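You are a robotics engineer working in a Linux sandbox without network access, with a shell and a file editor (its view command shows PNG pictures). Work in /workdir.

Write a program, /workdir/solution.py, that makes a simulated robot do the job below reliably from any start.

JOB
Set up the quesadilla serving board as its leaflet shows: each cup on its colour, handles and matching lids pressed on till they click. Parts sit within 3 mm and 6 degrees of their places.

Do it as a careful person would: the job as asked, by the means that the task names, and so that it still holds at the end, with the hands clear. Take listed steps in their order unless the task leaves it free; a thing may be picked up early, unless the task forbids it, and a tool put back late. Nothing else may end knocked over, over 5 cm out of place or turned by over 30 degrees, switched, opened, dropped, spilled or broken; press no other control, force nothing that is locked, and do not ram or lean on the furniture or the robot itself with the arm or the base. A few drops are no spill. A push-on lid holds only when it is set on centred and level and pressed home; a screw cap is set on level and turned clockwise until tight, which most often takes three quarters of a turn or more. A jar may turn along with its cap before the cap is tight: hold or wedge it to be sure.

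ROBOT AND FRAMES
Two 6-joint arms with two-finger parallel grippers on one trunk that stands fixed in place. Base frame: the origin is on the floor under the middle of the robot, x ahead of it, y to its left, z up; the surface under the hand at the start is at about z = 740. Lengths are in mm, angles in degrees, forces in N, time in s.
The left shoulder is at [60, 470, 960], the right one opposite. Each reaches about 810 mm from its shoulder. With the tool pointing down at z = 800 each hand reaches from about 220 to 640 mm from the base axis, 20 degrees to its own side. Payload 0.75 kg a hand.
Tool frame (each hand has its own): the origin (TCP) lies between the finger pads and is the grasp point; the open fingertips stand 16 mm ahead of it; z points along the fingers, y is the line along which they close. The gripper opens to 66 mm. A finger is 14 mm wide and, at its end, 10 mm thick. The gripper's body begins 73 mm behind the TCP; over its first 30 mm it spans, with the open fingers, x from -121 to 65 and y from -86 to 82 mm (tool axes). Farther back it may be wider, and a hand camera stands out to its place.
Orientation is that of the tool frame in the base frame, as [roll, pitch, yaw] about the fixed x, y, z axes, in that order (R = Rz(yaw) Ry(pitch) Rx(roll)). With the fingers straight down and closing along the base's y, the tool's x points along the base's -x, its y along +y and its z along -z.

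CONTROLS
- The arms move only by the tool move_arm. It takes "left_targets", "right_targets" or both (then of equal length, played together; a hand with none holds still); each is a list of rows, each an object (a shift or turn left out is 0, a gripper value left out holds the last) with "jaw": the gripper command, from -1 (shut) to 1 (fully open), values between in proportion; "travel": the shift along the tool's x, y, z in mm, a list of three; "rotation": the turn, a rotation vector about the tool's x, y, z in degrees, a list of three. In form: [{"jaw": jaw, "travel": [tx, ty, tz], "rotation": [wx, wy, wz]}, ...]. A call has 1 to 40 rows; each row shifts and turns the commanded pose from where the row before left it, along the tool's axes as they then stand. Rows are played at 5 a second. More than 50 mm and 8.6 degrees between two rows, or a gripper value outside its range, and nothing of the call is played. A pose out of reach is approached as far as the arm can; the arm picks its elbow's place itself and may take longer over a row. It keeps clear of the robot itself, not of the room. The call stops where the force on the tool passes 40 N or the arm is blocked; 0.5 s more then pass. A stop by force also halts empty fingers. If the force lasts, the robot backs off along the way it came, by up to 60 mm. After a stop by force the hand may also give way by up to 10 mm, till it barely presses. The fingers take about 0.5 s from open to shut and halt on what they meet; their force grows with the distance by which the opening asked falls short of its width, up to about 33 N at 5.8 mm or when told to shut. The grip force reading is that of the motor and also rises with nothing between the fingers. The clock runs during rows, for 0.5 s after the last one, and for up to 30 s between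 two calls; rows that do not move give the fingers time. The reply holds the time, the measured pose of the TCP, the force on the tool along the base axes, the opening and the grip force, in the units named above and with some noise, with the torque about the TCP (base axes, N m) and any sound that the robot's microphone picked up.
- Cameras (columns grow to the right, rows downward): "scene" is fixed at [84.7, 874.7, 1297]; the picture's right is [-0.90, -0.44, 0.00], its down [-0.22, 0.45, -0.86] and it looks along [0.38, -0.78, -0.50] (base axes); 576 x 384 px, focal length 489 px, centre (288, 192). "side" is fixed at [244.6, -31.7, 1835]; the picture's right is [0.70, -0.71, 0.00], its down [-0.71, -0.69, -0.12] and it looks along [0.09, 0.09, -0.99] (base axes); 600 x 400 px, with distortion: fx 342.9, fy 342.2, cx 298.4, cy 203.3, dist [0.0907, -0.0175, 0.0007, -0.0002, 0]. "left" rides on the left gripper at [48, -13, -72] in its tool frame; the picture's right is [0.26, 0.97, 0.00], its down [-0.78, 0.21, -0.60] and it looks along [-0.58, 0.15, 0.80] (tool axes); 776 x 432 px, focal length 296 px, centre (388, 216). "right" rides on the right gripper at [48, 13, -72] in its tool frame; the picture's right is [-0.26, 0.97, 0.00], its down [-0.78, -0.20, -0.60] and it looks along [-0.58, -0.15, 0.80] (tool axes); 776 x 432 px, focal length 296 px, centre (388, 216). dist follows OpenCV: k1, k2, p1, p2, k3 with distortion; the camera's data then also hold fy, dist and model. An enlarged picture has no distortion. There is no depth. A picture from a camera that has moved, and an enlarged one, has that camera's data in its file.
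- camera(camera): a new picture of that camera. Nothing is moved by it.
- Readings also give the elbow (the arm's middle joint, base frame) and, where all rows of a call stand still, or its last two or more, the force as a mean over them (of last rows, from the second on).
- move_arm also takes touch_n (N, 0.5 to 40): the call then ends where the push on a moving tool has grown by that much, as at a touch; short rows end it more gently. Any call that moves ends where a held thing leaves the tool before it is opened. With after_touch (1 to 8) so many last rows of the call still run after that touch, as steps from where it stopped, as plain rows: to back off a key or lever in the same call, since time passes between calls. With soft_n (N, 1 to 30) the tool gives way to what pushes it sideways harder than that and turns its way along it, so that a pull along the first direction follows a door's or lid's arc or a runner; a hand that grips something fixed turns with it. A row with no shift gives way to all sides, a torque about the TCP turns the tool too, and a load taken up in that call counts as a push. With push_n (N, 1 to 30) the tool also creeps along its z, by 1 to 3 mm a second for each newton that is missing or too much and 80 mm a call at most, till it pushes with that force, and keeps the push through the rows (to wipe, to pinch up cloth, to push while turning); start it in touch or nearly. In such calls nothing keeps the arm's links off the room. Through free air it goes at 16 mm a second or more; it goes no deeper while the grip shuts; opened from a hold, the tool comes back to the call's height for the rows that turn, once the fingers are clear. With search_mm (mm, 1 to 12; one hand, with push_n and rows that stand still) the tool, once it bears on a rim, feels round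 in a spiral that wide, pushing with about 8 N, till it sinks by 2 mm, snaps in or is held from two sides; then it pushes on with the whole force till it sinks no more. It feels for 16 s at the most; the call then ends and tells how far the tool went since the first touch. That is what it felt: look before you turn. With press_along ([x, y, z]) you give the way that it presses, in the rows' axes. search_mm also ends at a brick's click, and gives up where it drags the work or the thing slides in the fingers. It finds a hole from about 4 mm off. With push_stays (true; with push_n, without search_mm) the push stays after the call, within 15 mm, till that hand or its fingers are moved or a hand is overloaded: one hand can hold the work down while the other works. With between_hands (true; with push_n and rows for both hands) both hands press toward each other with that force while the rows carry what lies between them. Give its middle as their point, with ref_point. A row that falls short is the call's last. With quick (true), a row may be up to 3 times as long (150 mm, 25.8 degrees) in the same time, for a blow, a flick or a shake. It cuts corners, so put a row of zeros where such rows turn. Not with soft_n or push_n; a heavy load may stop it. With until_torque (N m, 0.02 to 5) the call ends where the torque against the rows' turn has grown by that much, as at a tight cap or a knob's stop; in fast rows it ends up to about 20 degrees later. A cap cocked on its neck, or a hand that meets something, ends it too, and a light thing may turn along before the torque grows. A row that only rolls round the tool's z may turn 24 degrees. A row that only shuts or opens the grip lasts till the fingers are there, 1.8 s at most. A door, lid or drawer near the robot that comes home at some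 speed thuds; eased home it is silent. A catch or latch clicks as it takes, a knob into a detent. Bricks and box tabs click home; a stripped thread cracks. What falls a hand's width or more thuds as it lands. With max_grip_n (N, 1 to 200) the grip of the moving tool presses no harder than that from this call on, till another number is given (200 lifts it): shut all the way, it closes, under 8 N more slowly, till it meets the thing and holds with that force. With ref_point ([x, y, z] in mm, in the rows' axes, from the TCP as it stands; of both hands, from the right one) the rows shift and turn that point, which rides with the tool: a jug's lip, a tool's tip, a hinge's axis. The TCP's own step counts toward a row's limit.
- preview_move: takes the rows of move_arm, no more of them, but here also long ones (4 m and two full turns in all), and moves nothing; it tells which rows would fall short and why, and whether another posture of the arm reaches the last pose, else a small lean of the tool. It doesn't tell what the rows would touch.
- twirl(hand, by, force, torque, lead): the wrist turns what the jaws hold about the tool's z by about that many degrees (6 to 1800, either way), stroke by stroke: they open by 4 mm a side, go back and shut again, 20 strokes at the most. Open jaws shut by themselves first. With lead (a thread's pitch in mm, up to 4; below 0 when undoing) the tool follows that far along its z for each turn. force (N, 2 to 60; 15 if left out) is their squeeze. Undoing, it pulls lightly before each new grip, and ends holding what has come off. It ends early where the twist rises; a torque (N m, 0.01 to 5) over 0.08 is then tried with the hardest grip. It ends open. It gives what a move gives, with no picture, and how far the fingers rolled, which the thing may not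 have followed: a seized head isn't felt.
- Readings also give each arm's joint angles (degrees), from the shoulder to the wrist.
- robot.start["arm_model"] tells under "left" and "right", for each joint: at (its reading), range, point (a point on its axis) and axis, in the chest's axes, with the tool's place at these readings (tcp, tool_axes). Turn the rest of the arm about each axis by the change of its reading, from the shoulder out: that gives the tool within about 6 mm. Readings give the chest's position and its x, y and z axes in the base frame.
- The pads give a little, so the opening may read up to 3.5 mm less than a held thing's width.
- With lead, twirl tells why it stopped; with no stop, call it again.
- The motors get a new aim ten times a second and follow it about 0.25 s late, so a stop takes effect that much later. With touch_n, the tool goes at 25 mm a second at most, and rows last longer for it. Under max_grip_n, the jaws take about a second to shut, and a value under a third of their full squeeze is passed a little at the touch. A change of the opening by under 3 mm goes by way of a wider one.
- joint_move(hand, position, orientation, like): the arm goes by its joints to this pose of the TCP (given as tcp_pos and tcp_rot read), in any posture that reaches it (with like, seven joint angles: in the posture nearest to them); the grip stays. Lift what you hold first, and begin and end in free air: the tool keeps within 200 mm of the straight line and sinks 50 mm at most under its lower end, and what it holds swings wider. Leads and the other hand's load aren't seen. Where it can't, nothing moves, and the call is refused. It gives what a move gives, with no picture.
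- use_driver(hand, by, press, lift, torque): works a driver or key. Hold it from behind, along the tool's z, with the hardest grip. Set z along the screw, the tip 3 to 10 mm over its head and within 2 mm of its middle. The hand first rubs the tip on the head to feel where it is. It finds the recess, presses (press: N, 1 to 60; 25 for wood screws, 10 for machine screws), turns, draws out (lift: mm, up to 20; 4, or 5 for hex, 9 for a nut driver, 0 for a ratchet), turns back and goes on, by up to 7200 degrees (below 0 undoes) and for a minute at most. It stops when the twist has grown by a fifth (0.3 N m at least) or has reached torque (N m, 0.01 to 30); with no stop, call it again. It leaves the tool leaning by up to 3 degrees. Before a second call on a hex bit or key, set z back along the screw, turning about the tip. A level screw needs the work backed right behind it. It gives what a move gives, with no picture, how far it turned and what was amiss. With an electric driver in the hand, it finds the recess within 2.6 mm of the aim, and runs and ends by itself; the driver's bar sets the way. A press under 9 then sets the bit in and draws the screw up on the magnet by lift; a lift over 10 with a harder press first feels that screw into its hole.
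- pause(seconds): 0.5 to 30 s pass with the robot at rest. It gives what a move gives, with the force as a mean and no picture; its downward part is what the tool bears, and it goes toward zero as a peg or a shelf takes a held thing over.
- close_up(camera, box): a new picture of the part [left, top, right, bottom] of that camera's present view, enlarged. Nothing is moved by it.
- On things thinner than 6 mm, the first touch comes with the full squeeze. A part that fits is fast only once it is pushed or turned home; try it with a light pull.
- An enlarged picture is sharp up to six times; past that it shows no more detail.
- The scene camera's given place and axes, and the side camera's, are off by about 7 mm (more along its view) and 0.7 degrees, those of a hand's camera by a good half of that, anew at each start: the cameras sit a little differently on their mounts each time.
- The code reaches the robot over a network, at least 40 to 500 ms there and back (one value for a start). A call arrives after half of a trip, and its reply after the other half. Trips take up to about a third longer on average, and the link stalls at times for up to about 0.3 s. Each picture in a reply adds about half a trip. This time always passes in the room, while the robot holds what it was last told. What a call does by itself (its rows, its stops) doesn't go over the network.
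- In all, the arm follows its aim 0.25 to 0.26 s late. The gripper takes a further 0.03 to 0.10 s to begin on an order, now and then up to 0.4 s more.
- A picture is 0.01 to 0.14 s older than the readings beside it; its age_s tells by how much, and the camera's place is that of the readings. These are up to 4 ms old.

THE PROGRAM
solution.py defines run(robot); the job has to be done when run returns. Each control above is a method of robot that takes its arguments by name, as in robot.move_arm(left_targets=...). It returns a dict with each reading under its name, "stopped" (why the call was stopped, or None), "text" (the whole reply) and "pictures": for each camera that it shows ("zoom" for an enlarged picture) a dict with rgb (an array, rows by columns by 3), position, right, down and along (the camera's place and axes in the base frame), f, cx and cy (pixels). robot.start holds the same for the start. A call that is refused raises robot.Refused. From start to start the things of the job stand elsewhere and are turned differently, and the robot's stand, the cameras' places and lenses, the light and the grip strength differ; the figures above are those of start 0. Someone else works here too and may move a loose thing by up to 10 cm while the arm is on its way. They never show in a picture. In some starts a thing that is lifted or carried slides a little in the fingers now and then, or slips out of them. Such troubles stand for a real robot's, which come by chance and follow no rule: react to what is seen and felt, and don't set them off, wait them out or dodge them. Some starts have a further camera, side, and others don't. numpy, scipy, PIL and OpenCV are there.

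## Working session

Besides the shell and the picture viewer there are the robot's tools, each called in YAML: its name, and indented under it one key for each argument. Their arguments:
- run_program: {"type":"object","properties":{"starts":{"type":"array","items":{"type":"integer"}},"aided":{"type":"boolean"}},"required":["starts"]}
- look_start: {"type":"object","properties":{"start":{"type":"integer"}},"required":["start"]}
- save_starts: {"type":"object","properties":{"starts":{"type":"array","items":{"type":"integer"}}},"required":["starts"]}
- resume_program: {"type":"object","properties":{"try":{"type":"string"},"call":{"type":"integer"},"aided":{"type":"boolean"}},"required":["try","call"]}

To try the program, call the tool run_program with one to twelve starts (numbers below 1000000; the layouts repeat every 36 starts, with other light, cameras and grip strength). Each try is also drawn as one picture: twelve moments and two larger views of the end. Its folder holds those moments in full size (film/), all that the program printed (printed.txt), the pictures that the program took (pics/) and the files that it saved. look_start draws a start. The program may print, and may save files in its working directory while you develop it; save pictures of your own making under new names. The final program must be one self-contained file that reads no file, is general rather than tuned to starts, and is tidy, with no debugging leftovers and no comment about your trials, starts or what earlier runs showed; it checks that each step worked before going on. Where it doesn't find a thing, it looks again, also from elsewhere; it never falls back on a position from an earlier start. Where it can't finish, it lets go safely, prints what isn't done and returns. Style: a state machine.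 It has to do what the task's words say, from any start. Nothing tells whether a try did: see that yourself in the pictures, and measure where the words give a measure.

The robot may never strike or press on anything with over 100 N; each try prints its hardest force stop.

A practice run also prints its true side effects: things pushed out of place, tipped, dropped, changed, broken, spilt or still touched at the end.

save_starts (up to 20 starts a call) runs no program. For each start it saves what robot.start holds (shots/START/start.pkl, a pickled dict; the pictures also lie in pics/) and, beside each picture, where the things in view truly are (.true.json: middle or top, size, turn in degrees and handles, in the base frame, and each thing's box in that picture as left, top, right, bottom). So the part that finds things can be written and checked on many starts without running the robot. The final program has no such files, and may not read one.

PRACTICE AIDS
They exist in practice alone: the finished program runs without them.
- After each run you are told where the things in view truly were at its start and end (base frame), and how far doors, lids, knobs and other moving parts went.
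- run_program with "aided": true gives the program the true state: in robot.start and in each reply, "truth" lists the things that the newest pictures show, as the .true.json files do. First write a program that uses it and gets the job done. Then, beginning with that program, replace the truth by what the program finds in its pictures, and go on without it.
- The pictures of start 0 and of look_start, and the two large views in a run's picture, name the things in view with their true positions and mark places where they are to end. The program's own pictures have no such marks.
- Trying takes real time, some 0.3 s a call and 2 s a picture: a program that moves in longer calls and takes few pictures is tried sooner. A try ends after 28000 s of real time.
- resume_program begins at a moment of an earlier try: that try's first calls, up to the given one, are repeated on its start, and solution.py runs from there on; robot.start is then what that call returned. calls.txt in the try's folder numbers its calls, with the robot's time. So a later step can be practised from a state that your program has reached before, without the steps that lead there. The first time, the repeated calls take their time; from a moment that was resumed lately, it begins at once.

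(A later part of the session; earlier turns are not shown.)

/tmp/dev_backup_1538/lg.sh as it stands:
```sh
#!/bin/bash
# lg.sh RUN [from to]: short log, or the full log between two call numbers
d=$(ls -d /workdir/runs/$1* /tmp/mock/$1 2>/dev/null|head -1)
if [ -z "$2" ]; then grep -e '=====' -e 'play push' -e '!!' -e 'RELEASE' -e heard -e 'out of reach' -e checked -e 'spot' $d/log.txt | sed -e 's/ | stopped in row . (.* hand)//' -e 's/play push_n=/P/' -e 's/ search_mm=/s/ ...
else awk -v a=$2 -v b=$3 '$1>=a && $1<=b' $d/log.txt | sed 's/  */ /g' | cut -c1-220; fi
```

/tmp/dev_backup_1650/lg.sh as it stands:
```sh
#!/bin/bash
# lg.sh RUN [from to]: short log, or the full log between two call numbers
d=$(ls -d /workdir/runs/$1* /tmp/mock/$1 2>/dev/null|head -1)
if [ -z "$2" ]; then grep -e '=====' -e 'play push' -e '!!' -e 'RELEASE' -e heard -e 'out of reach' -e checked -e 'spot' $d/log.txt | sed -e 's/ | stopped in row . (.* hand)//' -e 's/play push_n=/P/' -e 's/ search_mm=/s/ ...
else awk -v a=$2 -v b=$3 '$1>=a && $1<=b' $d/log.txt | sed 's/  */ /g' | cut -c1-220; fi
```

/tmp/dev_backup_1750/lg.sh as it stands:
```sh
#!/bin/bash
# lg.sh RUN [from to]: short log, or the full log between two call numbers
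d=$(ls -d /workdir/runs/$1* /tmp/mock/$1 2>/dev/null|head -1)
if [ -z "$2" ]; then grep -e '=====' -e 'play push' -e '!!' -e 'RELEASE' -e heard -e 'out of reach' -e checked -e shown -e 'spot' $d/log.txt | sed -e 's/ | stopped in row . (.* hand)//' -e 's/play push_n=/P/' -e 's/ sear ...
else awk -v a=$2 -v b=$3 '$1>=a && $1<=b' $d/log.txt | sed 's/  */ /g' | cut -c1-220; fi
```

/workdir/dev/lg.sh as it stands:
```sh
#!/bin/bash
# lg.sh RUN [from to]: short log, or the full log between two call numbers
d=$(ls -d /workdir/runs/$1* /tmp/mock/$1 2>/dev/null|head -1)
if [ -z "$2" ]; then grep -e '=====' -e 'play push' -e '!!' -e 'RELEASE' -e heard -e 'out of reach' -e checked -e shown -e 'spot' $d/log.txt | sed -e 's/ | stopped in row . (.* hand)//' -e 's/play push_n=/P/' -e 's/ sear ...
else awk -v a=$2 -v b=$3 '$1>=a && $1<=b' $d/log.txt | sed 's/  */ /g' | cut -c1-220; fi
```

View /tmp/m.png

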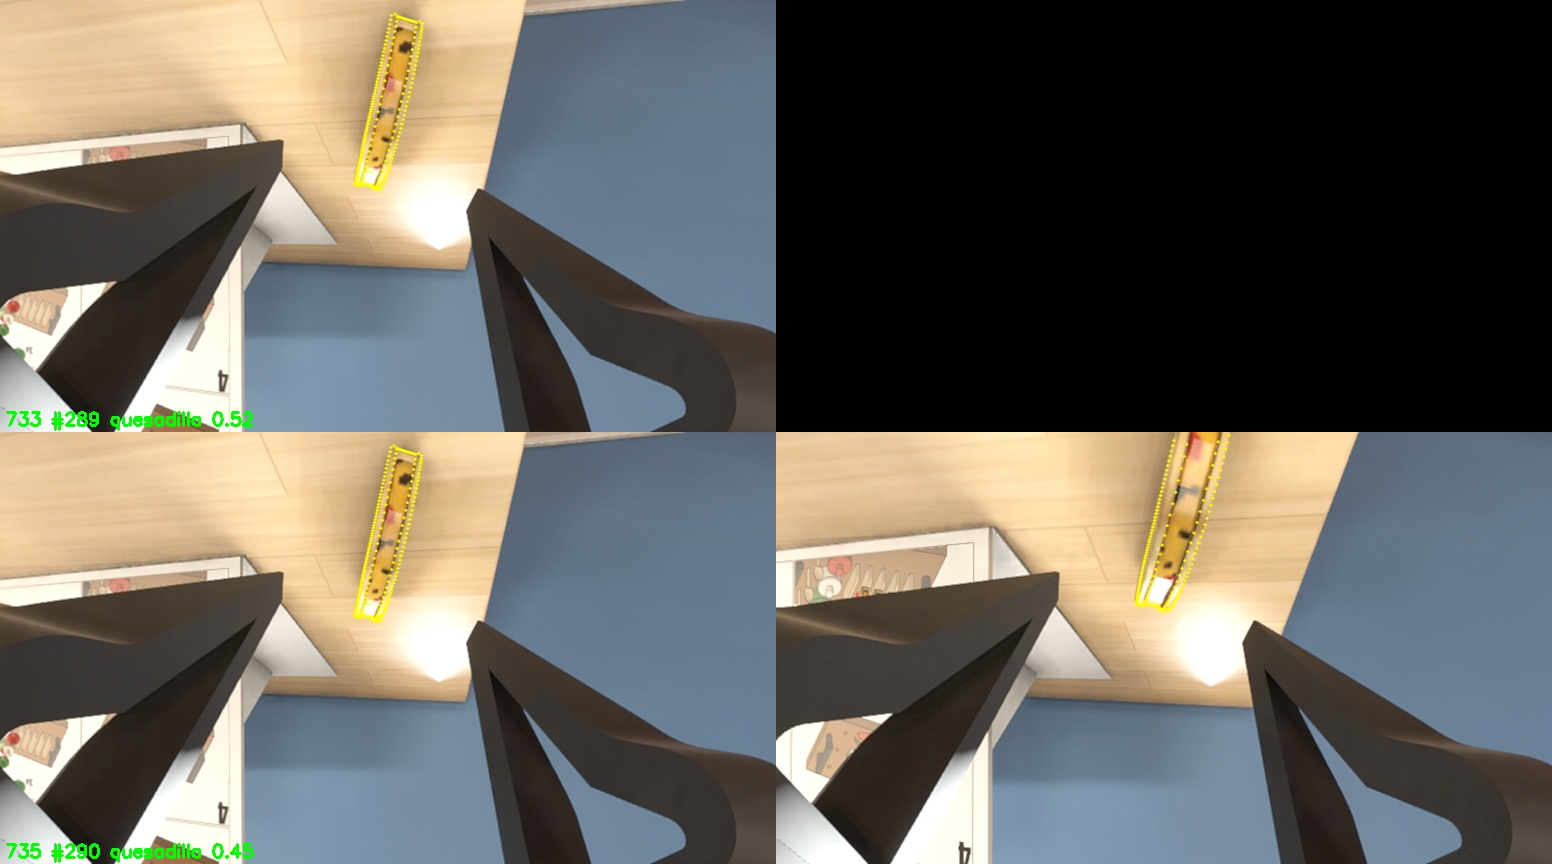

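```bash
cd /workdir/dev; bash lg.sh 020_start11 | awk '$1>600' | cut -c1-150; bash lg.sh 020_start11 700 770 | cut -c1-170
```

```text
615 -- RELEASE height -0.8 off [-0.3 0.3]
622 checked quesadilla [ 1.5 0.5 -0.3 -0.1 -0.0 0.6] ok TRUE [-2.3 -0.6 0.6] yaw 0 tilt 0
622 ===== quesadilla from [552.3 139.6 740.7] to [-39.5 0.0] left cost 3.8 lean 16 open 25
643 -- RELEASE height -0.4 off [-0.2 0.8]
650 checked quesadilla [ 0.4 -0.7 -0.1 0.1 -0.0 0.5] ok TRUE [-1.4 1.5 0.6] yaw 0 tilt 0
650 ===== quesadilla from [647.9 278.9 740.6] to [-68.5 0.0] left cost 10.0 lean 24 open 39
669 -- RELEASE height 1.2 off [ 0.1 -0.1]
676 checked quesadilla [ 3.1 0.0 0.0 -0.3 -0.0 0.4] NOT OK TRUE [-4.4 0.4 0.6] yaw 0 tilt 0
676 ===== quesadilla from [383.8 94.8 764.3] to [-68.5 0.0] left cost 9.6 lean 0 open 20
699 -- RELEASE height -1.7 off [-0.8 0.8]
706 checked quesadilla [ 2.7 0.9 0.0 -0.1 -0.0 0.7] NOT OK TRUE [-3.4 0.4 0.6] yaw 1 tilt 0
706 ===== quesadilla from [384.2 93.8 764.1] to [-68.5 0.0] left cost 3.4 lean 16 open 20
716 !! GRASP: the fingers missed the quesadilla
726 spot quesadilla 0.09(544,95,-5)
726 ===== quesadilla from [597.5 129.2 739.7] to [-68.5 0.0] left cost 10.7 lean 32 open 39
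744 !! INSERT: the quesadilla seems to have moved in the fingers
756 shown quesadilla [0.0 0.0 0.0 0.0 0.0 0.0]
767 !! INSERT: the quesadilla does not go down into its place
779 shown quesadilla [0.0 0.0 0.0 0.0 0.0 0.0]
791 P3 [392.2 95.1 829.8] op 14.1 F [-4.1 5.8 3.6] 
792 P6s5.0 [386.7 91.1 826.3] op 14.1 F [12.3 -5.9 8.1] went [-5.3, -3.8, -3.5]
793 !! INSERT: the quesadilla does not go down into its place
805 shown quesadilla [0.0 0.0 0.0 0.0 0.0 0.0]
816 !! INSERT: the quesadilla does not go down into its place
828 shown quesadilla [0.0 0.0 0.0 0.0 0.0 0.0]
839 !! INSERT: the quesadilla does not go down into its place
851 shown quesadilla [0.0 0.0 0.0 0.0 0.0 0.0]
855 P3 [498.9 52.6 781.1] op 14.1 F [-1.3 1.6 3.7] 
864 spot quesadilla 0.72(497,52,89) 0.59(496,62,91) 0.51(495,33,82)
864 ===== quesadilla from [497.4 52.8 740.0] to [-97.5 0.0] left cost 3.0 lean 16 open 25
884 -- RELEASE height 0.2 off [-0.0 -0.1]
891 checked quesadilla [ 2.2 0.6 -0.1 0.0 0.0 -0.1] NOT OK TRUE [-3.4 -1.6 0.6] yaw 0 tilt 0
891 ===== quesadilla from [384.2 123.0 764.2] to [-97.5 0.0] left cost 0.7 lean 0 open 25
911 -- RELEASE height 0.1 off [-0.5 -0.1]
918 checked quesadilla [ 3.1 1.0 -0.1 -0.2 0.0 0.5] NOT OK TRUE [-3.4 -1.6 0.6] yaw 1 tilt 0
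918 ===== quesadilla from [383.5 122.4 764.1] to [-97.5 0.0] left cost 2.2 lean 0 open 25
937 -- RELEASE height 1.3 off [-0.9 -0.0]
944 checked quesadilla [-0.2 0.1 -0.2 -0.2 0.0 0.9] ok TRUE [-0.4 -0.5 0.6] yaw 1 tilt 0
948 checked spoon [ 0.0 -0.0 -0.1 0.4 -0.1 -0.9] ok TRUE [ 1.2 0.7 -2.3] yaw 0 tilt 0
948 checked spoon [ 0.0 0.3 -0.1 0.4 0.2 2.1] ok TRUE [ 1.0 1.7 -2.3] yaw 1 tilt 0
948 checked spoon [-0.1 0.5 -0.1 1.5 -0.1 2.7] ok TRUE [ 0.8 1.7 -2.3] yaw 0 tilt 0
952 checked quesadilla [ 0.6 0.2 -0.2 -0.2 -0.0 0.9] ok TRUE [-0.4 -0.5 0.6] yaw 1 tilt 0
952 checked quesadilla [ 0.4 -1.2 -0.2 0.0 0.0 0.1] ok TRUE [-1.4 0.5 0.6] yaw 0 tilt 0
952 checked quesadilla [ 1.4 0.5 -0.5 -0.1 -0.0 0.4] ok TRUE [-1.3 -1.5 0.6] yaw 1 tilt 0
952 !! Not done: a quesadilla is not in its place.
953 !! 953 calls 2380
700 play max_grip_n=200.0 [391.4 95.0 822.4] op 19.3 grip 0.1 F [-2.7 3.2 -0.5] 
700 -- WITHDRAW
701 move l 3 [391.4 95.0 830.4] err [ 1.8 -1.9 5.6] 0.1 Fz -3.4 op 19.3 
702 move l 4 [391.4 95.0 854.4] err [ 0.3 -0.6 6.5] 0.2 Fz -3.4 op 19.3 
703 move l 3 [365.6 95.8 894.7] err [-0.1 -1.3 4.9] 0.2 Fz -1.2 op 65.7 
703 -- CHECK
704 fit 275 board sup 0.63 seen 486 share 0.63 d [ 0.6 -0.4 0.3 -0.0 -0.0 -0.1] at [384.7 26.0 764.3]
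705 move l 16 [401.4 65.4 878.3] err [-0.9 0.3 3.5] 0.7 Fz 0.3 op 65.7 
706 fit 276 board sup 0.62 seen 660 share 0.79 d [-0.1 0.0 0.1 -0.1 -0.0 0.0] at [384.7 26.1 764.1]
706 fit 277 quesadilla sup 0.49 seen 343 share 0.87 d [ 4.9 0.9 0.0 -0.1 -0.0 0.7] at [384.2 93.8 764.1]
706 checked quesadilla [ 2.7 0.9 0.0 -0.1 -0.0 0.7] NOT OK TRUE [-3.4 0.4 0.6] yaw 1 tilt 0
706 ===== quesadilla from [384.2 93.8 764.1] to [-68.5 0.0] left cost 3.4 lean 16 open 20
707 move l 15 [374.9 93.9 892.2] err [ 1.2 -1.1 3.7] 0.3 Fz -0.3 op 65.7 
708 fit 278 board sup 0.68 seen 461 share 0.60 d [ 0.2 0.1 0.4 -0.0 -0.0 0.0] at [384.8 25.9 764.4]
708 fit 279 quesadilla sup 0.54 seen 140 share 0.75 d [ 1.6 0.1 -0.0 -0.0 0.0 0.2] at [382.7 93.4 764.4]
709 move l 4 [393.3 93.2 847.5] err [ 0.2 -0.6 0.7] 0.1 Fz 0.7 op 65.7 
710 fit 280 board sup 0.63 seen 840 share 0.55 d [-0.2 -0.1 0.7 -0.0 -0.1 -0.0] at [384.7 26.1 764.7]
710 fit 281 quesadilla sup 0.53 seen 285 share 0.77 d [-0.4 -0.0 0.0 -0.0 -0.0 -0.0] at [383.0 93.7 764.7]
710 -- GRASP
711 move l 4 [390.9 93.5 836.1] err [ 0.7 -1.2 0.8] 0.3 Fz 1.5 op 19.0 
712 move l 2 [390.6 93.5 833.1] err [-0.1 -0.5 0.4] 0.3 Fz 2.5 op 19.0 
713 move l 4 [388.7 93.5 821.4] err [0.8 0.3 1.3] 0.3 Fz 2.2 op 19.0 
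714 move l 3 [388.7 93.5 816.4] err [0.3 0.5 0.1] 0.3 Fz 2.3 op 19.0 
715 play max_grip_n=15 [389.2 94.6 816.1] op 10.8 grip 15.6 F [ 0.9 -1.5 1.4] 
716 !! GRASP: the fingers missed the quesadilla
716 -- RECOVER
718 play max_grip_n=200.0 [389.3 94.4 816.1] op 18.5 grip 0.0 F [-3.1 2.8 0.5] 
719 move l 3 [389.3 94.4 824.1] err [-1.5 -0.3 1.9] 0.3 Fz -2.2 op 18.5 
720 move l 5 [389.3 94.4 856.1] err [1.5 0.9 1.6] 0.2 Fz -3.4 op 18.5 
720 -- SEARCH
721 move l 1 [390.8 95.3 863.9] err [ 1.5 -0.2 1.3] 0.1 Fz -3.2 op 18.5 
723 move l 17 [398.0 105.7 989.2] err [ 0.3 -0.2 1.3] 0.4 Fz -0.1 op 65.5 
725 move l 16 [368.6 106.3 989.2] err [ 0.7 -0.4 2.1] 0.3 Fz 2.2 op 65.5 
726 spot quesadilla 0.09(544,95,-5)
726 ===== quesadilla from [597.5 129.2 739.7] to [-68.5 0.0] left cost 10.7 lean 32 open 39
727 move l 18 [590.6 182.7 839.5] err [ 0.4 1.6 -1.3] 0.3 Fz 2.5 op 65.5 
728 fit 282 quesadilla sup 0.52 seen 211 share 1.00 d [-6.0 -0.9 -3.2 0.0 -0.0 0.2] at [596.7 123.1 738.8]
729 move l 4 [595.2 134.5 821.5] err [-1.3 0.9 -1.0] 0.3 Fz 0.8 op 65.5 
730 fit 283 quesadilla sup 0.55 seen 359 share 0.86 d [-1.0 -0.2 -4.2 -0.0 -0.0 0.2] at [596.6 122.1 737.8]
730 -- GRASP
731 move l 4 [595.7 128.3 809.9] err [ 0.5 0.5 -1.2] 0.3 Fz 1.3 op 39.6 
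732 move l 4 [596.3 124.1 796.2] err [-0.4 -1.6 -0.3] 0.4 Fz 1.3 op 39.6 
733 move l 2 [596.3 124.1 791.2] err [ 0.3 -0.5 0.9] 0.3 Fz 1.6 op 39.6 
734 play max_grip_n=15 [596.8 123.5 791.5] op 13.2 grip 15.1 F [ 7.8 -3.0 5.9] 
735 move l 3 [596.8 123.5 799.5] err [-1.8 2.2 -1.2] 0.6 Fz -1.9 op 13.1 
736 move l 5 [596.8 123.5 836.5] err [ 1.6 0.7 -2.0] 0.5 Fz -4.3 op 13.1 
736 -- ALIGN
737 move l 19 [389.8 94.5 897.1] err [ 1.7 -2.7 3.0] 0.4 Fz 2.0 op 13.1 
738 fit 284 quesadilla sup 0.65 seen 101 share 0.52 d [-0.6 -0.6 0.2 -0.5 0.4 0.1] at [393.1 92.2 845.5]
738 fit 285 quesadilla sup 0.63 seen 100 share 0.52 d [-1.0 -0.6 0.0 -0.5 2.0 -0.0] at [393.6 92.2 845.4]
738 fit 286 board sup 0.63 seen 160 share 0.21 d [-1.9 0.1 0.2 0.0 0.1 -0.3] at [384.9 28.0 764.2]
739 move l 5 [390.0 96.1 862.9] err [ 1.7 -0.9 4.8] 0.8 Fz 6.0 op 13.1 
740 fit 287 quesadilla sup 0.66 seen 99 share 0.50 d [ 1.3 -0.6 -0.9 -0.4 -0.8 0.2] at [392.7 94.8 813.0]
740 fit 288 quesadilla sup 0.58 seen 103 share 0.54 d [-4.8 -0.5 5.2 -0.4 3.0 0.1] at [398.7 94.5 819.2]
740 fit 289 board sup 0.62 seen 233 share 0.31 d [ 0.0 -0.1 0.4 -0.0 0.1 0.1] at [384.8 27.9 764.4]
741 move l 3 [390.3 96.0 859.0] err [ 2.9 -1.9 6.7] 1.4 Fz 10.6 op 13.2 
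741 -- INSERT
742 move l 5 [390.3 96.0 856.0] err [ 3.4 -0.9 7.4] 2.0 Fz 12.7 op 13.2 
743 move l 14 [390.3 96.0 823.0] err [ 0.7 -4.6 6.5] 2.5 Fz 15.7 op 13.9 
744 fit 290 quesadilla sup 0.17 seen 67 share 0.38 d [ 0.8 -0.1 -0.5 0.0 -0.5 -0.1] at [393.0 89.3 774.1]
744 fit 291 quesadilla sup 0.32 seen 80 share 0.45 d [-19.5 0.3 -5.1 0.1 13.5 0.3] at [413.4 87.8 770.1]
744 !! INSERT: the quesadilla seems to have moved in the fingers
744 -- RECOVER
746 move l 3 [390.9 91.2 836.9] err [-3.5 3.2 -5.9] 0.7 Fz -0.3 op 14.1 
747 move l 5 [390.9 91.2 868.9] err [ -3.0 3.7 -12.7] 0.4 Fz -3.8 op 14.1 
747 -- SHOW
748 move l 2 [387.9 94.9 904.1] err [ -2.4 3.6 -12.0] 0.4 Fz -3.7 op 14.1 
750 move l 5 [418.9 89.8 917.5] err [-0.4 0.6 -0.2] 0.4 Fz -0.9 op 14.1 
752 move r 1 [ 339.9 -499.2 1037.7] err [-0.9 0.1 4.5] 0.7 Fz -2.6 op 66.0 
754 move r 23 [432.3 -99.6 951.4] err [-0.3 -0.3 0.4] 0.6 Fz 1.2 op 66.0 
756 move r 24 [ 340.0 -500.0 1030.0] err [-0.7 0.8 2.1] 0.4 Fz -1.7 op 66.0 
756 fingers sup 0.56 seen 126 [-2.8 -0.1 0.8 -0.1 0.3 -0.0]
756 fit 292 quesadilla sup 0.29 seen 262 share 0.66 d [ 8.9 -0.5 6.7 -0.3 0.7 -0.1] at [410.5 90.1 869.6]
756 fit 293 quesadilla sup 0.25 seen 294 share 0.70 d [ 16.8 0.2 -9.3 0.0 -16.4 0.0] at [417.2 89.3 850.8]
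756 fit 294 quesadilla sup 0.17 seen 263 share 0.67 d [ 3.5 -0.4 2.1 -0.2 -2.1 -0.1] at [404.9 90.0 867.7]
756 fit 295 quesadilla sup 0.18 seen 310 share 0.74 d [-5.3 0.1 -4.4 -0.0 3.4 0.0] at [448.9 89.5 867.2]
756 fit 296 quesadilla sup 0.16 seen 246 share 0.66 d [ 4.7 -0.3 -2.1 -0.1 1.6 -0.1] at [391.8 90.0 870.1]
756 shown quesadilla [0.0 0.0 0.0 0.0 0.0 0.0]
756 -- ALIGN
757 move l 1 [419.8 89.9 917.0] err [0.6 0.6 0.1] 0.1 Fz -0.7 op 14.1 
759 move l 5 [390.3 96.0 897.2] err [ 0.1 -1.1 1.4] 0.3 Fz 2.9 op 14.1 
760 fit 297 quesadilla sup 0.29 seen 103 share 0.52 d [ 0.4 -2.1 0.0 -1.3 -0.3 0.7] at [391.0 96.4 843.8]
760 fit 298 quesadilla sup 0.32 seen 99 share 0.50 d [ 8.9 -1.8 -3.9 -1.2 -5.2 1.1] at [382.6 96.5 839.9]
760 fit 299 board sup 0.56 seen 168 share 0.22 d [-0.0 -0.3 0.1 -0.0 0.1 -0.1] at [384.6 28.0 764.1]
761 move l 5 [390.1 96.0 863.7] err [ 0.2 -0.1 -0.2] 0.4 Fz 1.7 op 14.1 
762 fit 300 quesadilla sup 0.31 seen 102 share 0.52 d [-0.0 -1.4 0.7 -0.7 0.1 0.4] at [391.2 96.6 809.7]
762 fit 301 quesadilla sup 0.32 seen 102 share 0.58 d [ 16.4 -0.9 11.5 -0.5 -12.3 0.2] at [374.7 96.8 820.5]
762 fit 302 board sup 0.59 seen 247 share 0.32 d [ 0.1 0.1 0.3 -0.0 0.1 0.1] at [384.7 27.9 764.3]
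763 move l 2 [390.2 95.9 859.0] err [-0.1 -0.2 0.0] 0.3 Fz 1.8 op 14.1 
763 -- INSERT
764 move l 2 [390.2 95.9 856.0] err [-1.1 -0.4 -0.1] 0.3 Fz 1.0 op 14.1 
765 move l 11 [390.2 95.9 823.0] err [ 0.1 -1.8 6.2] 0.9 Fz 8.3 op 14.1 
766 fit 303 quesadilla sup 0.39 seen 103 share 0.52 d [-0.4 -2.4 0.3 -1.5 0.3 0.4] at [392.8 96.1 775.0]
766 fit 304 quesadilla sup 0.25 seen 63 share 0.36 d [ 9.1 -0.1 -2.8 -0.0 -7.4 -0.1] at [383.3 94.2 771.8]
766 fit 305 board sup 0.58 seen 263 share 0.34 d [-0.3 0.3 0.6 0.0 0.1 0.1] at [385.0 28.1 764.6]
767 move l 4 [390.1 95.5 820.0] err [ 2.9 -2.5 7.4] 1.4 Fz 14.6 op 14.1 
767 !! INSERT: the quesadilla does not go down into its place
767 -- RECOVER
769 move l 3 [393.6 93.9 835.2] err [ 0.4 3.9 -4.9] 0.8 Fz -2.6 op 14.1 
770 move l 5 [393.6 93.9 867.2] err [-4.0 2.4 -7.5] 0.2 Fz -4.8 op 14.1 
770 -- SHOW
```

```bash
cd /workdir/runs; for d in 0*; do if [ -f $d/log.txt ]; then echo "$d $(tail -1 $d/log.txt | cut -d' ' -f1): $(grep -e 'left the fingers' -e 'missed' -e 'thud' -e 'held thing' -e 'not stayed' $d/log.txt | sed 's/  */ /g' | cut -c1-90 | tr '\n' ';')"; fi; done; grep -h 'max_grip_n=15 ' 0*/log.txt | sed 's/.* op \([0-9.]*\).*/\1/' | sort -n | tr '\n' ' '
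```

```text
010_start9 : 
012_start9 : 166 move r 7 [ 717.7 -185.4 824.2] err [-1.8 0.0 5.1] [ 0.8 -1.1 0.2] F [1.5 0.8 0.7] op 1;<run_path>.Trouble: the right arm was stopped: stopped in row 8 (right hand): the held thi;
013_start9 881: 788 !! GRASP: the fingers missed the quesadilla;
015_start2 525: 
016_start15 479: 
017_start5 835: 476 !! A spoon has not stayed where it was put.;
018_start1 728: 
018_start9 757: 
019_start15 1584: 394 move r 11 [422.3 -90.0 901.5] err [-4.8 -0.8 -0.6] 0.3 Fz -0.7 op 11.7 stopped in row ;394 !! SHOW: the right arm did not get there: stopped in row 13 (right hand): the held thi;
019_start3 825: 820 play max_grip_n=200.0 [377.2 239.1 945.9] op 18.7 grip 0.0 F [ 2.0 -0.1 -0.5] heard: t;
020_start0 973: 557 move l 5 [575.3 372.3 839.8] err [-2.0 0.7 2.4] 0.2 Fz -0.5 op 0.0 stopped in row 6 (l;557 !! GRASP: the left arm did not get there: stopped in row 6 (left hand): the held thing;
020_start10 52: 
020_start11 953: 289 move r 5 [ 685.6 -189.9 822.7] err [-1.1 0.6 -0.0] 0.5 Fz -0.2 op 10.1 stopped in row ;289 !! GRASP: the right arm did not get there: stopped in row 6 (right hand): the held thi;716 !! GRASP: the fingers missed the quesadilla;
020_start12 52: 
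020_start15 58: 
020_start16 871: 
020_start17 803: 
020_start18 52: 
020_start19 52: 
020_start3 52: 
020_start7 692: 
020_start8 974: 
10.8 11.1 11.4 11.5 11.5 11.6 11.6 11.8 11.8 11.9 11.9 11.9 11.9 12.0 12.0 12.0 12.1 12.1 12.1 12.2 12.2 12.3 12.3 12.4 12.4 12.4 12.5 12.5 12.5 12.6 12.6 12.8 12.8 13.1 13.1 13.1 13.1 13.1 13.2 13.2 13.2 13.2 13.2 13.2 13.2 13.2 13.2 13.3 13.3 13.3 13.3 13.3 13.3 13.3 13.3 13.3 13.4 13.4 13.4 13.4 13.4 13.4 13.4 13.4 13.4 13.4 13.4 13.5 13.5 13.5 13.5 13.5 13.5 13.6 13.6 13.7 19.7 
```

```bash
cd /workdir/dev; bash lg.sh 020_start11 280 296 | cut -c1-200; bash lg.sh 020_start0 550 562 | cut -c1-200; bash lg.sh 020_start0 | awk '$1>540' | cut -c1-130
```

```text
280 move r 16 [ 658.2 -207.2 836.1] err [0.4 0.7 0.9] 0.2 Fz 1.6 op 65.9 
281 fit 100 red cup sup 0.76 seen 128 share 1.00 d [ 0.1 0.1 1.6 0.1 -0.1 0.0] at [ 688.9 -189.4 741.6]
282 move r 3 [ 675.9 -196.8 807.3] err [-1.9 -1.2 -0.6] 0.5 Fz 1.5 op 65.9 
283 fit 101 red cup sup 0.68 seen 123 share 1.00 d [ 0.2 0.1 1.7 0.1 -0.1 0.0] at [ 689.0 -189.2 741.7]
283 -- GRASP
284 move r 4 [ 681.7 -193.5 797.8] err [ 0.0 1.3 -1.9] 0.5 Fz 2.0 op 65.9 
285 move r 4 [ 686.2 -190.9 784.7] err [ 0.5 -0.3 0.8] 0.4 Fz 2.3 op 65.9 
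286 move r 3 [ 686.2 -190.9 779.7] err [-0.6 0.8 -1.6] 0.5 Fz 2.0 op 65.9 
287 play max_grip_n=20 [ 685.6 -189.9 777.7] op 51.3 grip 19.2 F [-4.1 -1.3 1.4] 
288 move r 3 [ 685.6 -189.9 785.7] err [-0.8 -0.8 -1.6] 0.4 Fz -4.3 op 51.3 
289 move r 5 [ 685.6 -189.9 822.7] err [-1.1 0.6 -0.0] 0.5 Fz -0.2 op 10.1 stopped in row 6 (right hand): the held thing left the tool
289 !! GRASP: the right arm did not get there: stopped in row 6 (right hand): the held thing left the tool; the commanded pose is now the measured one
289 -- RECOVER
291 play max_grip_n=200.0 [ 685.2 -189.9 822.9] op 8.2 grip 0.0 F [-2.2 -1.3 -0.6] 
292 move r 3 [ 685.2 -189.9 830.9] err [-1.4 0.2 3.6] 0.1 Fz -3.5 op 8.2 
293 move r 5 [ 685.2 -189.9 862.9] err [ 2.4 -1.0 5.3] 0.6 Fz -3.0 op 8.2 
293 -- SEARCH
294 move r 1 [ 687.6 -191.0 868.2] err [ 1.4 -0.2 5.7] 0.3 Fz -3.4 op 8.2 
296 move r 14 [ 599.7 -224.3 971.1] err [-0.6 -0.6 2.5] 0.4 Fz 0.2 op 65.9 
550 move l 4 [575.2 372.4 826.5] err [-1.5 0.8 -0.5] 0.4 Fz 0.9 op 66.0 
551 fit 195 quesadilla sup 0.69 seen 385 share 0.93 d [ 0.2 0.1 -0.1 0.0 -0.0 -0.0] at [571.7 372.9 741.9]
551 -- GRASP
552 move l 3 [575.0 372.4 814.9] err [1.3 0.7 0.9] 0.3 Fz 1.8 op 25.2 
553 move l 4 [575.0 372.3 799.9] err [ 0.0 -1.7 1.3] 0.4 Fz 1.8 op 25.2 
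554 move l 3 [575.0 372.3 794.9] err [-0.4 0.2 -0.6] 0.3 Fz -0.1 op 25.2 
555 play max_grip_n=15 [575.3 372.3 794.8] op 13.2 grip 15.2 F [-3.6 1.1 -0.9] 
556 move l 3 [575.3 372.3 802.8] err [0.9 0.3 3.8] 0.5 Fz -2.8 op 13.2 
557 move l 5 [575.3 372.3 839.8] err [-2.0 0.7 2.4] 0.2 Fz -0.5 op 0.0 stopped in row 6 (left hand): the held thing left the tool
557 !! GRASP: the left arm did not get there: stopped in row 6 (left hand): the held thing left the tool; the commanded pose is now the measured one
557 -- RECOVER
559 play max_grip_n=200.0 [573.2 372.9 842.2] op 7.8 grip 0.0 F [-0.7 -0.1 0.1] 
560 move l 3 [573.2 372.9 850.2] err [-0.9 0.7 4.2] 0.2 Fz -3.4 op 7.8 
561 move l 5 [573.2 372.9 882.2] err [-0.5 -0.2 3.3] 0.3 Fz -3.4 op 7.8 
561 -- SEARCH
562 move l 1 [572.7 372.7 885.4] err [ 0.2 -0.0 3.3] 0.0 Fz -3.3 op 7.8 
547 checked spoon [-0.0 0.1 -0.0 -0.1 0.3 1.0] ok TRUE [ 0.0 -1.0 -2.3] yaw 0 tilt 0
547 ===== quesadilla from [570.4 372.7 741.6] to [-10.5 0.0] left cost 0.6 lean 0 open 25
557 !! GRASP: the left arm did not get there: stopped in row 6 (left hand): the held thing left the tool; the commanded pose is no
567 spot quesadilla 0.71(571,371,169) 0.35(550,376,164) 0.18(316,582,89) 0.17(553,548,78) 0.16(706,120,2) 0.13(623,188,110) 0.13(5
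567 ===== quesadilla from [571.7 371.5 741.7] to [-10.5 0.0] left cost 0.5 lean 0 open 25
589 -- RELEASE height -0.2 off [-0.7 0.1]
596 checked quesadilla [ 2.9 0.4 -0.2 0.0 -0.0 1.3] NOT OK TRUE [-3.0 0.5 0.6] yaw 1 tilt 0
596 ===== quesadilla from [407.7 124.5 763.6] to [-10.5 0.0] left cost 2.6 lean 0 open 25
617 -- RELEASE height -2.1 off [-0.3 0.0]
624 checked quesadilla [ 2.9 1.6 -0.2 -0.0 0.0 1.1] NOT OK TRUE [-3.0 -0.5 0.6] yaw 0 tilt 0
624 ===== quesadilla from [407.6 123.3 763.6] to [-10.5 0.0] left cost 4.1 lean 0 open 25
643 -- RELEASE height 0.6 off [0.3 0.5]
650 checked quesadilla [-0.7 2.0 -0.1 0.0 0.0 0.6] NOT OK TRUE [ 0.0 -0.5 0.6] yaw 0 tilt 0
650 ===== quesadilla from [411.2 122.9 763.6] to [-10.5 0.0] left cost 4.7 lean 16 open 25
675 -- RELEASE height -3.9 off [-0.4 0.4]
682 checked quesadilla [ 1.1 0.2 -0.0 0.2 0.0 0.7] ok TRUE [-2.0 1.5 0.6] yaw 0 tilt 0
682 ===== quesadilla from [583.0 440.9 741.3] to [-39.5 0.0] left cost 3.2 lean 0 open 25
707 -- RELEASE height -0.6 off [-0.1 0.0]
714 checked quesadilla [ 1.0 1.4 -0.2 0.0 -0.0 1.2] ok TRUE [-1.0 -0.5 0.6] yaw 1 tilt 0
714 ===== quesadilla from [577.5 407.0 740.6] to [-68.5 0.0] left cost 1.5 lean 0 open 25
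738 -- RELEASE height -0.3 off [-0.0 0.4]
745 checked quesadilla [-0.2 -0.5 -0.3 -0.0 -0.0 0.4] ok TRUE [0.0 0.5 0.6] yaw 0 tilt 0
745 ===== quesadilla from [632.3 100.7 738.3] to [-97.5 0.0] left cost 14.7 lean 40 open 47
768 -- RELEASE height 2.6 off [ 0.7 -0.3]
775 checked quesadilla [ 3.8 0.5 0.1 -0.1 0.0 0.9] NOT OK TRUE [3.0 1.5 0.6] yaw 1 tilt 0
775 ===== quesadilla from [414.8 212.5 764.3] to [-97.5 0.0] left cost 7.2 lean 0 open 20
799 -- RELEASE height 0.1 off [0.2 0.4]
806 checked quesadilla [-3.5 -0.1 -0.1 -0.0 0.0 0.1] NOT OK TRUE [-4.0 0.5 0.6] yaw 0 tilt 0
806 ===== quesadilla from [407.5 211.8 764.0] to [-97.5 0.0] left cost 8.6 lean 16 open 20
830 -- RELEASE height -0.5 off [ 0.7 -0.3]
837 checked quesadilla [ 3.1 -2.1 -0.4 -0.0 0.0 0.3] NOT OK TRUE [ 3.0 -1.5 0.6] yaw 0 tilt 0
837 ===== quesadilla from [413.9 209.4 763.9] to [-97.5 0.0] left cost 4.3 lean 16 open 20
847 !! GRASP: the hand does not get to the quesadilla
851 ===== quesadilla from [415.3 209.5 764.2] to [-97.5 0.0] left cost 5.5 lean 0 open 20
860 !! GRASP: the hand does not get to the quesadilla
864 ===== quesadilla from [414.8 209.6 764.2] to [-97.5 0.0] left cost 5.5 lean 32 open 20
888 -- RELEASE height -0.5 off [-0.0 0.4]
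895 checked quesadilla [-3.1 -0.1 -0.2 -0.0 0.0 0.7] NOT OK TRUE [-3.0 0.5 0.6] yaw 0 tilt 0
895 ===== quesadilla from [407.7 211.5 764.0] to [-97.5 0.0] left cost 10.1 lean 16 open 20
923 -- RELEASE height -0.3 off [ 0.7 -0.2]
930 checked quesadilla [ 3.6 -2.7 -0.3 -0.1 -0.0 0.2] NOT OK TRUE [ 3.0 -2.5 0.6] yaw 0 tilt 0
930 ===== quesadilla from [414.6 209.0 764.0] to [-97.5 0.0] left cost 6.6 lean 16 open 20
957 -- RELEASE height -0.2 off [-0.9 0.3]
964 checked quesadilla [-6.8 -0.7 -0.1 -0.0 0.0 1.2] NOT OK TRUE [-7.0 -0.5 0.6] yaw 1 tilt 0
968 checked spoon [-0.0 0.2 -0.2 -0.2 0.4 1.2] ok TRUE [ 0.0 -1.0 -2.3] yaw 0 tilt 0
968 checked spoon [ 0.0 0.0 -0.1 -0.1 0.3 0.3] ok TRUE [ 0.0 0.0 -2.3] yaw 0 tilt 0
968 checked spoon [-0.1 0.1 -0.0 0.6 0.1 -0.4] ok TRUE [ 1.0 -1.0 -2.3] yaw 0 tilt 0
972 checked quesadilla [-2.2 1.2 -0.5 -0.1 -0.0 -0.0] ok TRUE [ 3.0 -0.5 0.6] yaw -1 tilt 0
972 checked quesadilla [ 1.4 1.3 -0.5 0.0 -0.0 1.0] ok TRUE [-1.0 -0.5 0.6] yaw 1 tilt 0
972 checked quesadilla [ 1.9 -1.5 -0.2 -0.0 -0.0 0.3] ok TRUE [-2.0 1.5 0.6] yaw 0 tilt 0
972 !! Not done: a quesadilla is not in its place.
973 !! 973 calls 2392
```

```bash
cd /workdir/dev; bash lg.sh 012_start9 155 170 | cut -c1-220; bash lg.sh 019_start15 372 400 | cut -c1-160; ls /workdir/runs/012_start9 /workdir/runs/020_start11; cat /workdir/runs/020_start11/calls.txt | sed -n 285,292p | cut -c1-200
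```

```text
155 move r 8 [479.1 -13.0 860.1] err [ 3.0 4.7 16.1] [ 1.2 -1.2 0.3] F [ 6.1 7.4 -1.9] op 60.2 
156 play {'max_grip_n': 200.0} [480.8 -9.1 876.2] op 66.1 grip 0.1 F [ 5.3 6.1 -2.4] 
157 fit 39 board sup 0.59 seen 329 share 0.41 d [ 0.5 -0.6 0.1 -0.0 0.1 1.3] at [426.8 50.3 764.1]
157 fit 40 green cup sup 0.78 seen 93 share 0.72 d [-0.3 -0.7 0.8 -0.5 0.5 -0.0] at [488.7 -4.2 754.8]
157 final [-0.3 -0.7 0.8 -0.5 0.5 -0.0]
157 ===== white cup
157 plan 5.554579481509538 right 40.0
158 move r 11 [ 698.4 -195.7 839.5] err [ 4.5 2.3 13.7] [ 1.3 -1.0 0.4] F [-1.7 -0.3 1.8] op 66.1 
159 fit 41 white cup sup 0.79 seen 83 share 0.64 d [-2.1 3.4 -0.6 0.0 0.0 0.0] at [ 721.1 -185.6 739.4]
160 move r 4 [ 718.0 -186.5 805.4] err [0.5 3.7 5.5] [ 1.2 -1.0 0.1] F [-11.8 -6.0 0.9] op 66.1 
161 fit 42 white cup sup 0.62 seen 129 share 1.00 d [-0.1 0.1 -0.3 0.0 -0.1 0.0] at [ 721.1 -185.6 739.7]
162 move r 5 [ 717.9 -186.4 795.7] err [1.3 0.7 3.6] [ 1.0 -1.1 -0.1] F [-7.9 -4.5 0.6] op 66.1 
163 move r 3 [ 717.9 -186.4 782.7] err [0.5 0.5 3.0] [ 0.7 -0.7 0.5] F [-12.0 -6.5 2.1] op 66.1 
164 move r 4 [ 717.9 -186.4 777.7] err [-0.3 1.0 1.8] [ 1.0 -0.8 0.4] F [-12.7 -6.8 2.6] op 66.1 
165 play {'max_grip_n': 20} [ 717.7 -185.4 779.2] op 50.5 grip 19.9 F [-2.3 -2.3 3.1] 
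166 move r 7 [ 717.7 -185.4 824.2] err [-1.8 0.0 5.1] [ 0.8 -1.1 0.2] F [1.5 0.8 0.7] op 15.1 stopped in row 8 (right hand): the held thing left the tool; the commanded pose is now the measured one
166 Traceback (most recent call last):
372 move r 2 [342.9 -26.8 801.4] err [-0.8 -2.7 -2.4] 0.7 Fz 0.3 op 51.1 
373 move r 2 [342.9 -26.8 799.0] err [-1.3 -1.1 -1.0] 0.7 Fz 0.4 op 51.1 
374 move r 2 [342.9 -26.8 798.0] err [-0.8 -0.1 0.1] 0.7 Fz 0.4 op 51.1 
375 move r 3 [342.9 -26.8 794.9] err [-1.1 -0.2 0.5] 0.9 Fz 2.2 op 51.1 
376 play push_n=3 [343.1 -26.0 789.1] op 51.1 grip 17.4 F [-3.1 -8.4 6.2] 
376 -- RELEASE height -0.3 off [0.2 0.5]
377 play max_grip_n=200.0 [344.3 -21.8 791.6] op 66.0 grip 0.0 F [-0.9 -2.0 0.5] 
378 move r 3 [344.3 -21.8 799.6] err [0.4 4.0 7.6] 1.4 Fz -3.2 op 66.0 
379 move r 4 [344.3 -21.8 823.6] err [ 0.8 4.5 11.6] 2.4 Fz -2.9 op 66.0 
380 move r 3 [324.0 -22.4 857.3] err [0.2 2.2 9.4] 1.8 Fz -1.8 op 66.0 
380 -- CHECK
381 fit 139 board sup 0.65 seen 420 share 0.71 d [-0.1 -0.4 0.1 0.1 0.0 0.1] at [404.3 28.0 764.1]
381 fit 140 red cup sup 0.82 seen 128 share 1.00 d [-1.2 -0.2 -0.9 -0.6 0.8 0.0] at [340.9 -26.4 754.1]
381 checked red cup [-0.4 -1.1 -0.9 -1.0 0.4 60.0] ok TRUE [-0.1 -1.0 0.2] yaw 63 tilt 0
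381 ===== white cup from [ 475.1 -193.3 739.5] to [54.0 0.0] right cost 0.1 lean 8 open 66
382 move r 1 [324.1 -20.2 866.5] err [-1.0 1.8 10.0] 1.4 Fz -0.9 op 66.0 
384 move r 9 [ 470.8 -195.9 847.4] err [1.4 0.8 1.8] 0.1 Fz 1.8 op 66.0 
385 fit 141 white cup sup 0.68 seen 130 share 1.00 d [-1.2 2.4 1.0 0.0 -0.0 -0.0] at [ 473.9 -190.9 741.0]
386 move r 3 [ 473.4 -191.2 811.2] err [-0.3 0.4 0.8] 0.3 Fz 2.6 op 66.0 
387 fit 142 white cup sup 0.72 seen 130 share 1.00 d [-0.0 -0.4 1.2 -0.0 -0.0 -0.0] at [ 473.8 -191.3 741.2]
387 -- GRASP
388 move r 4 [ 474.6 -190.9 799.5] err [-0.8 0.6 0.1] 0.3 Fz 2.4 op 66.0 
389 move r 3 [ 475.6 -190.3 784.5] err [ 0.6 -0.5 -0.1] 0.4 Fz 1.7 op 66.0 
390 move r 2 [ 475.6 -190.3 779.5] err [ 0.8 -1.0 0.1] 0.5 Fz 1.3 op 66.0 
391 play max_grip_n=20 [ 476.9 -190.8 779.5] op 50.7 grip 17.2 F [0.1 0.5 1.1] 
392 move r 3 [ 476.9 -190.8 787.5] err [2.6 0.6 4.2] 1.0 Fz -4.3 op 50.7 
393 move r 5 [ 476.9 -190.8 824.5] err [-3.4 -2.0 1.5] 0.4 Fz -4.0 op 50.7 
393 -- SHOW
394 move r 11 [422.3 -90.0 901.5] err [-4.8 -0.8 -0.6] 0.3 Fz -0.7 op 11.7 stopped in row 13 (right hand): the held thing left the tool
394 !! SHOW: the right arm did not get there: stopped in row 13 (right hand): the held thing left the tool; the commanded pose is now the measured one
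394 -- RECOVER
396 play max_grip_n=200.0 [417.8 -91.1 901.0] op 7.9 grip 0.0 F [-2.4 -3.6 -1.8] 
396 -- SEARCH
397 move r 1 [417.8 -91.1 901.0] err [ 0.1 -0.1 -0.4] 0.1 Fz 2.0 op 7.9 
399 move r 6 [ 400.5 -102.8 989.2] err [-1.6 -1.9 -2.5] 0.2 Fz -3.1 op 65.5 
/workdir/runs/012_start9:
calls.txt
dbg
film.png
log.txt
printed.txt
rec.pkl
solution.py

/workdir/runs/020_start11:
calls.txt
dbg
film
film.png
log.txt
pics
printed.txt
rec.pkl
snaps.pkl
solution.py
285 727.7 s move_arm
286 729.7 s move_arm
287 732.7 s move_arm
288 734.7 s move_arm
289 737.5 s move_arm
290 739.1 s move_arm
291 741.1 s move_arm
292 743.2 s move_arm
```

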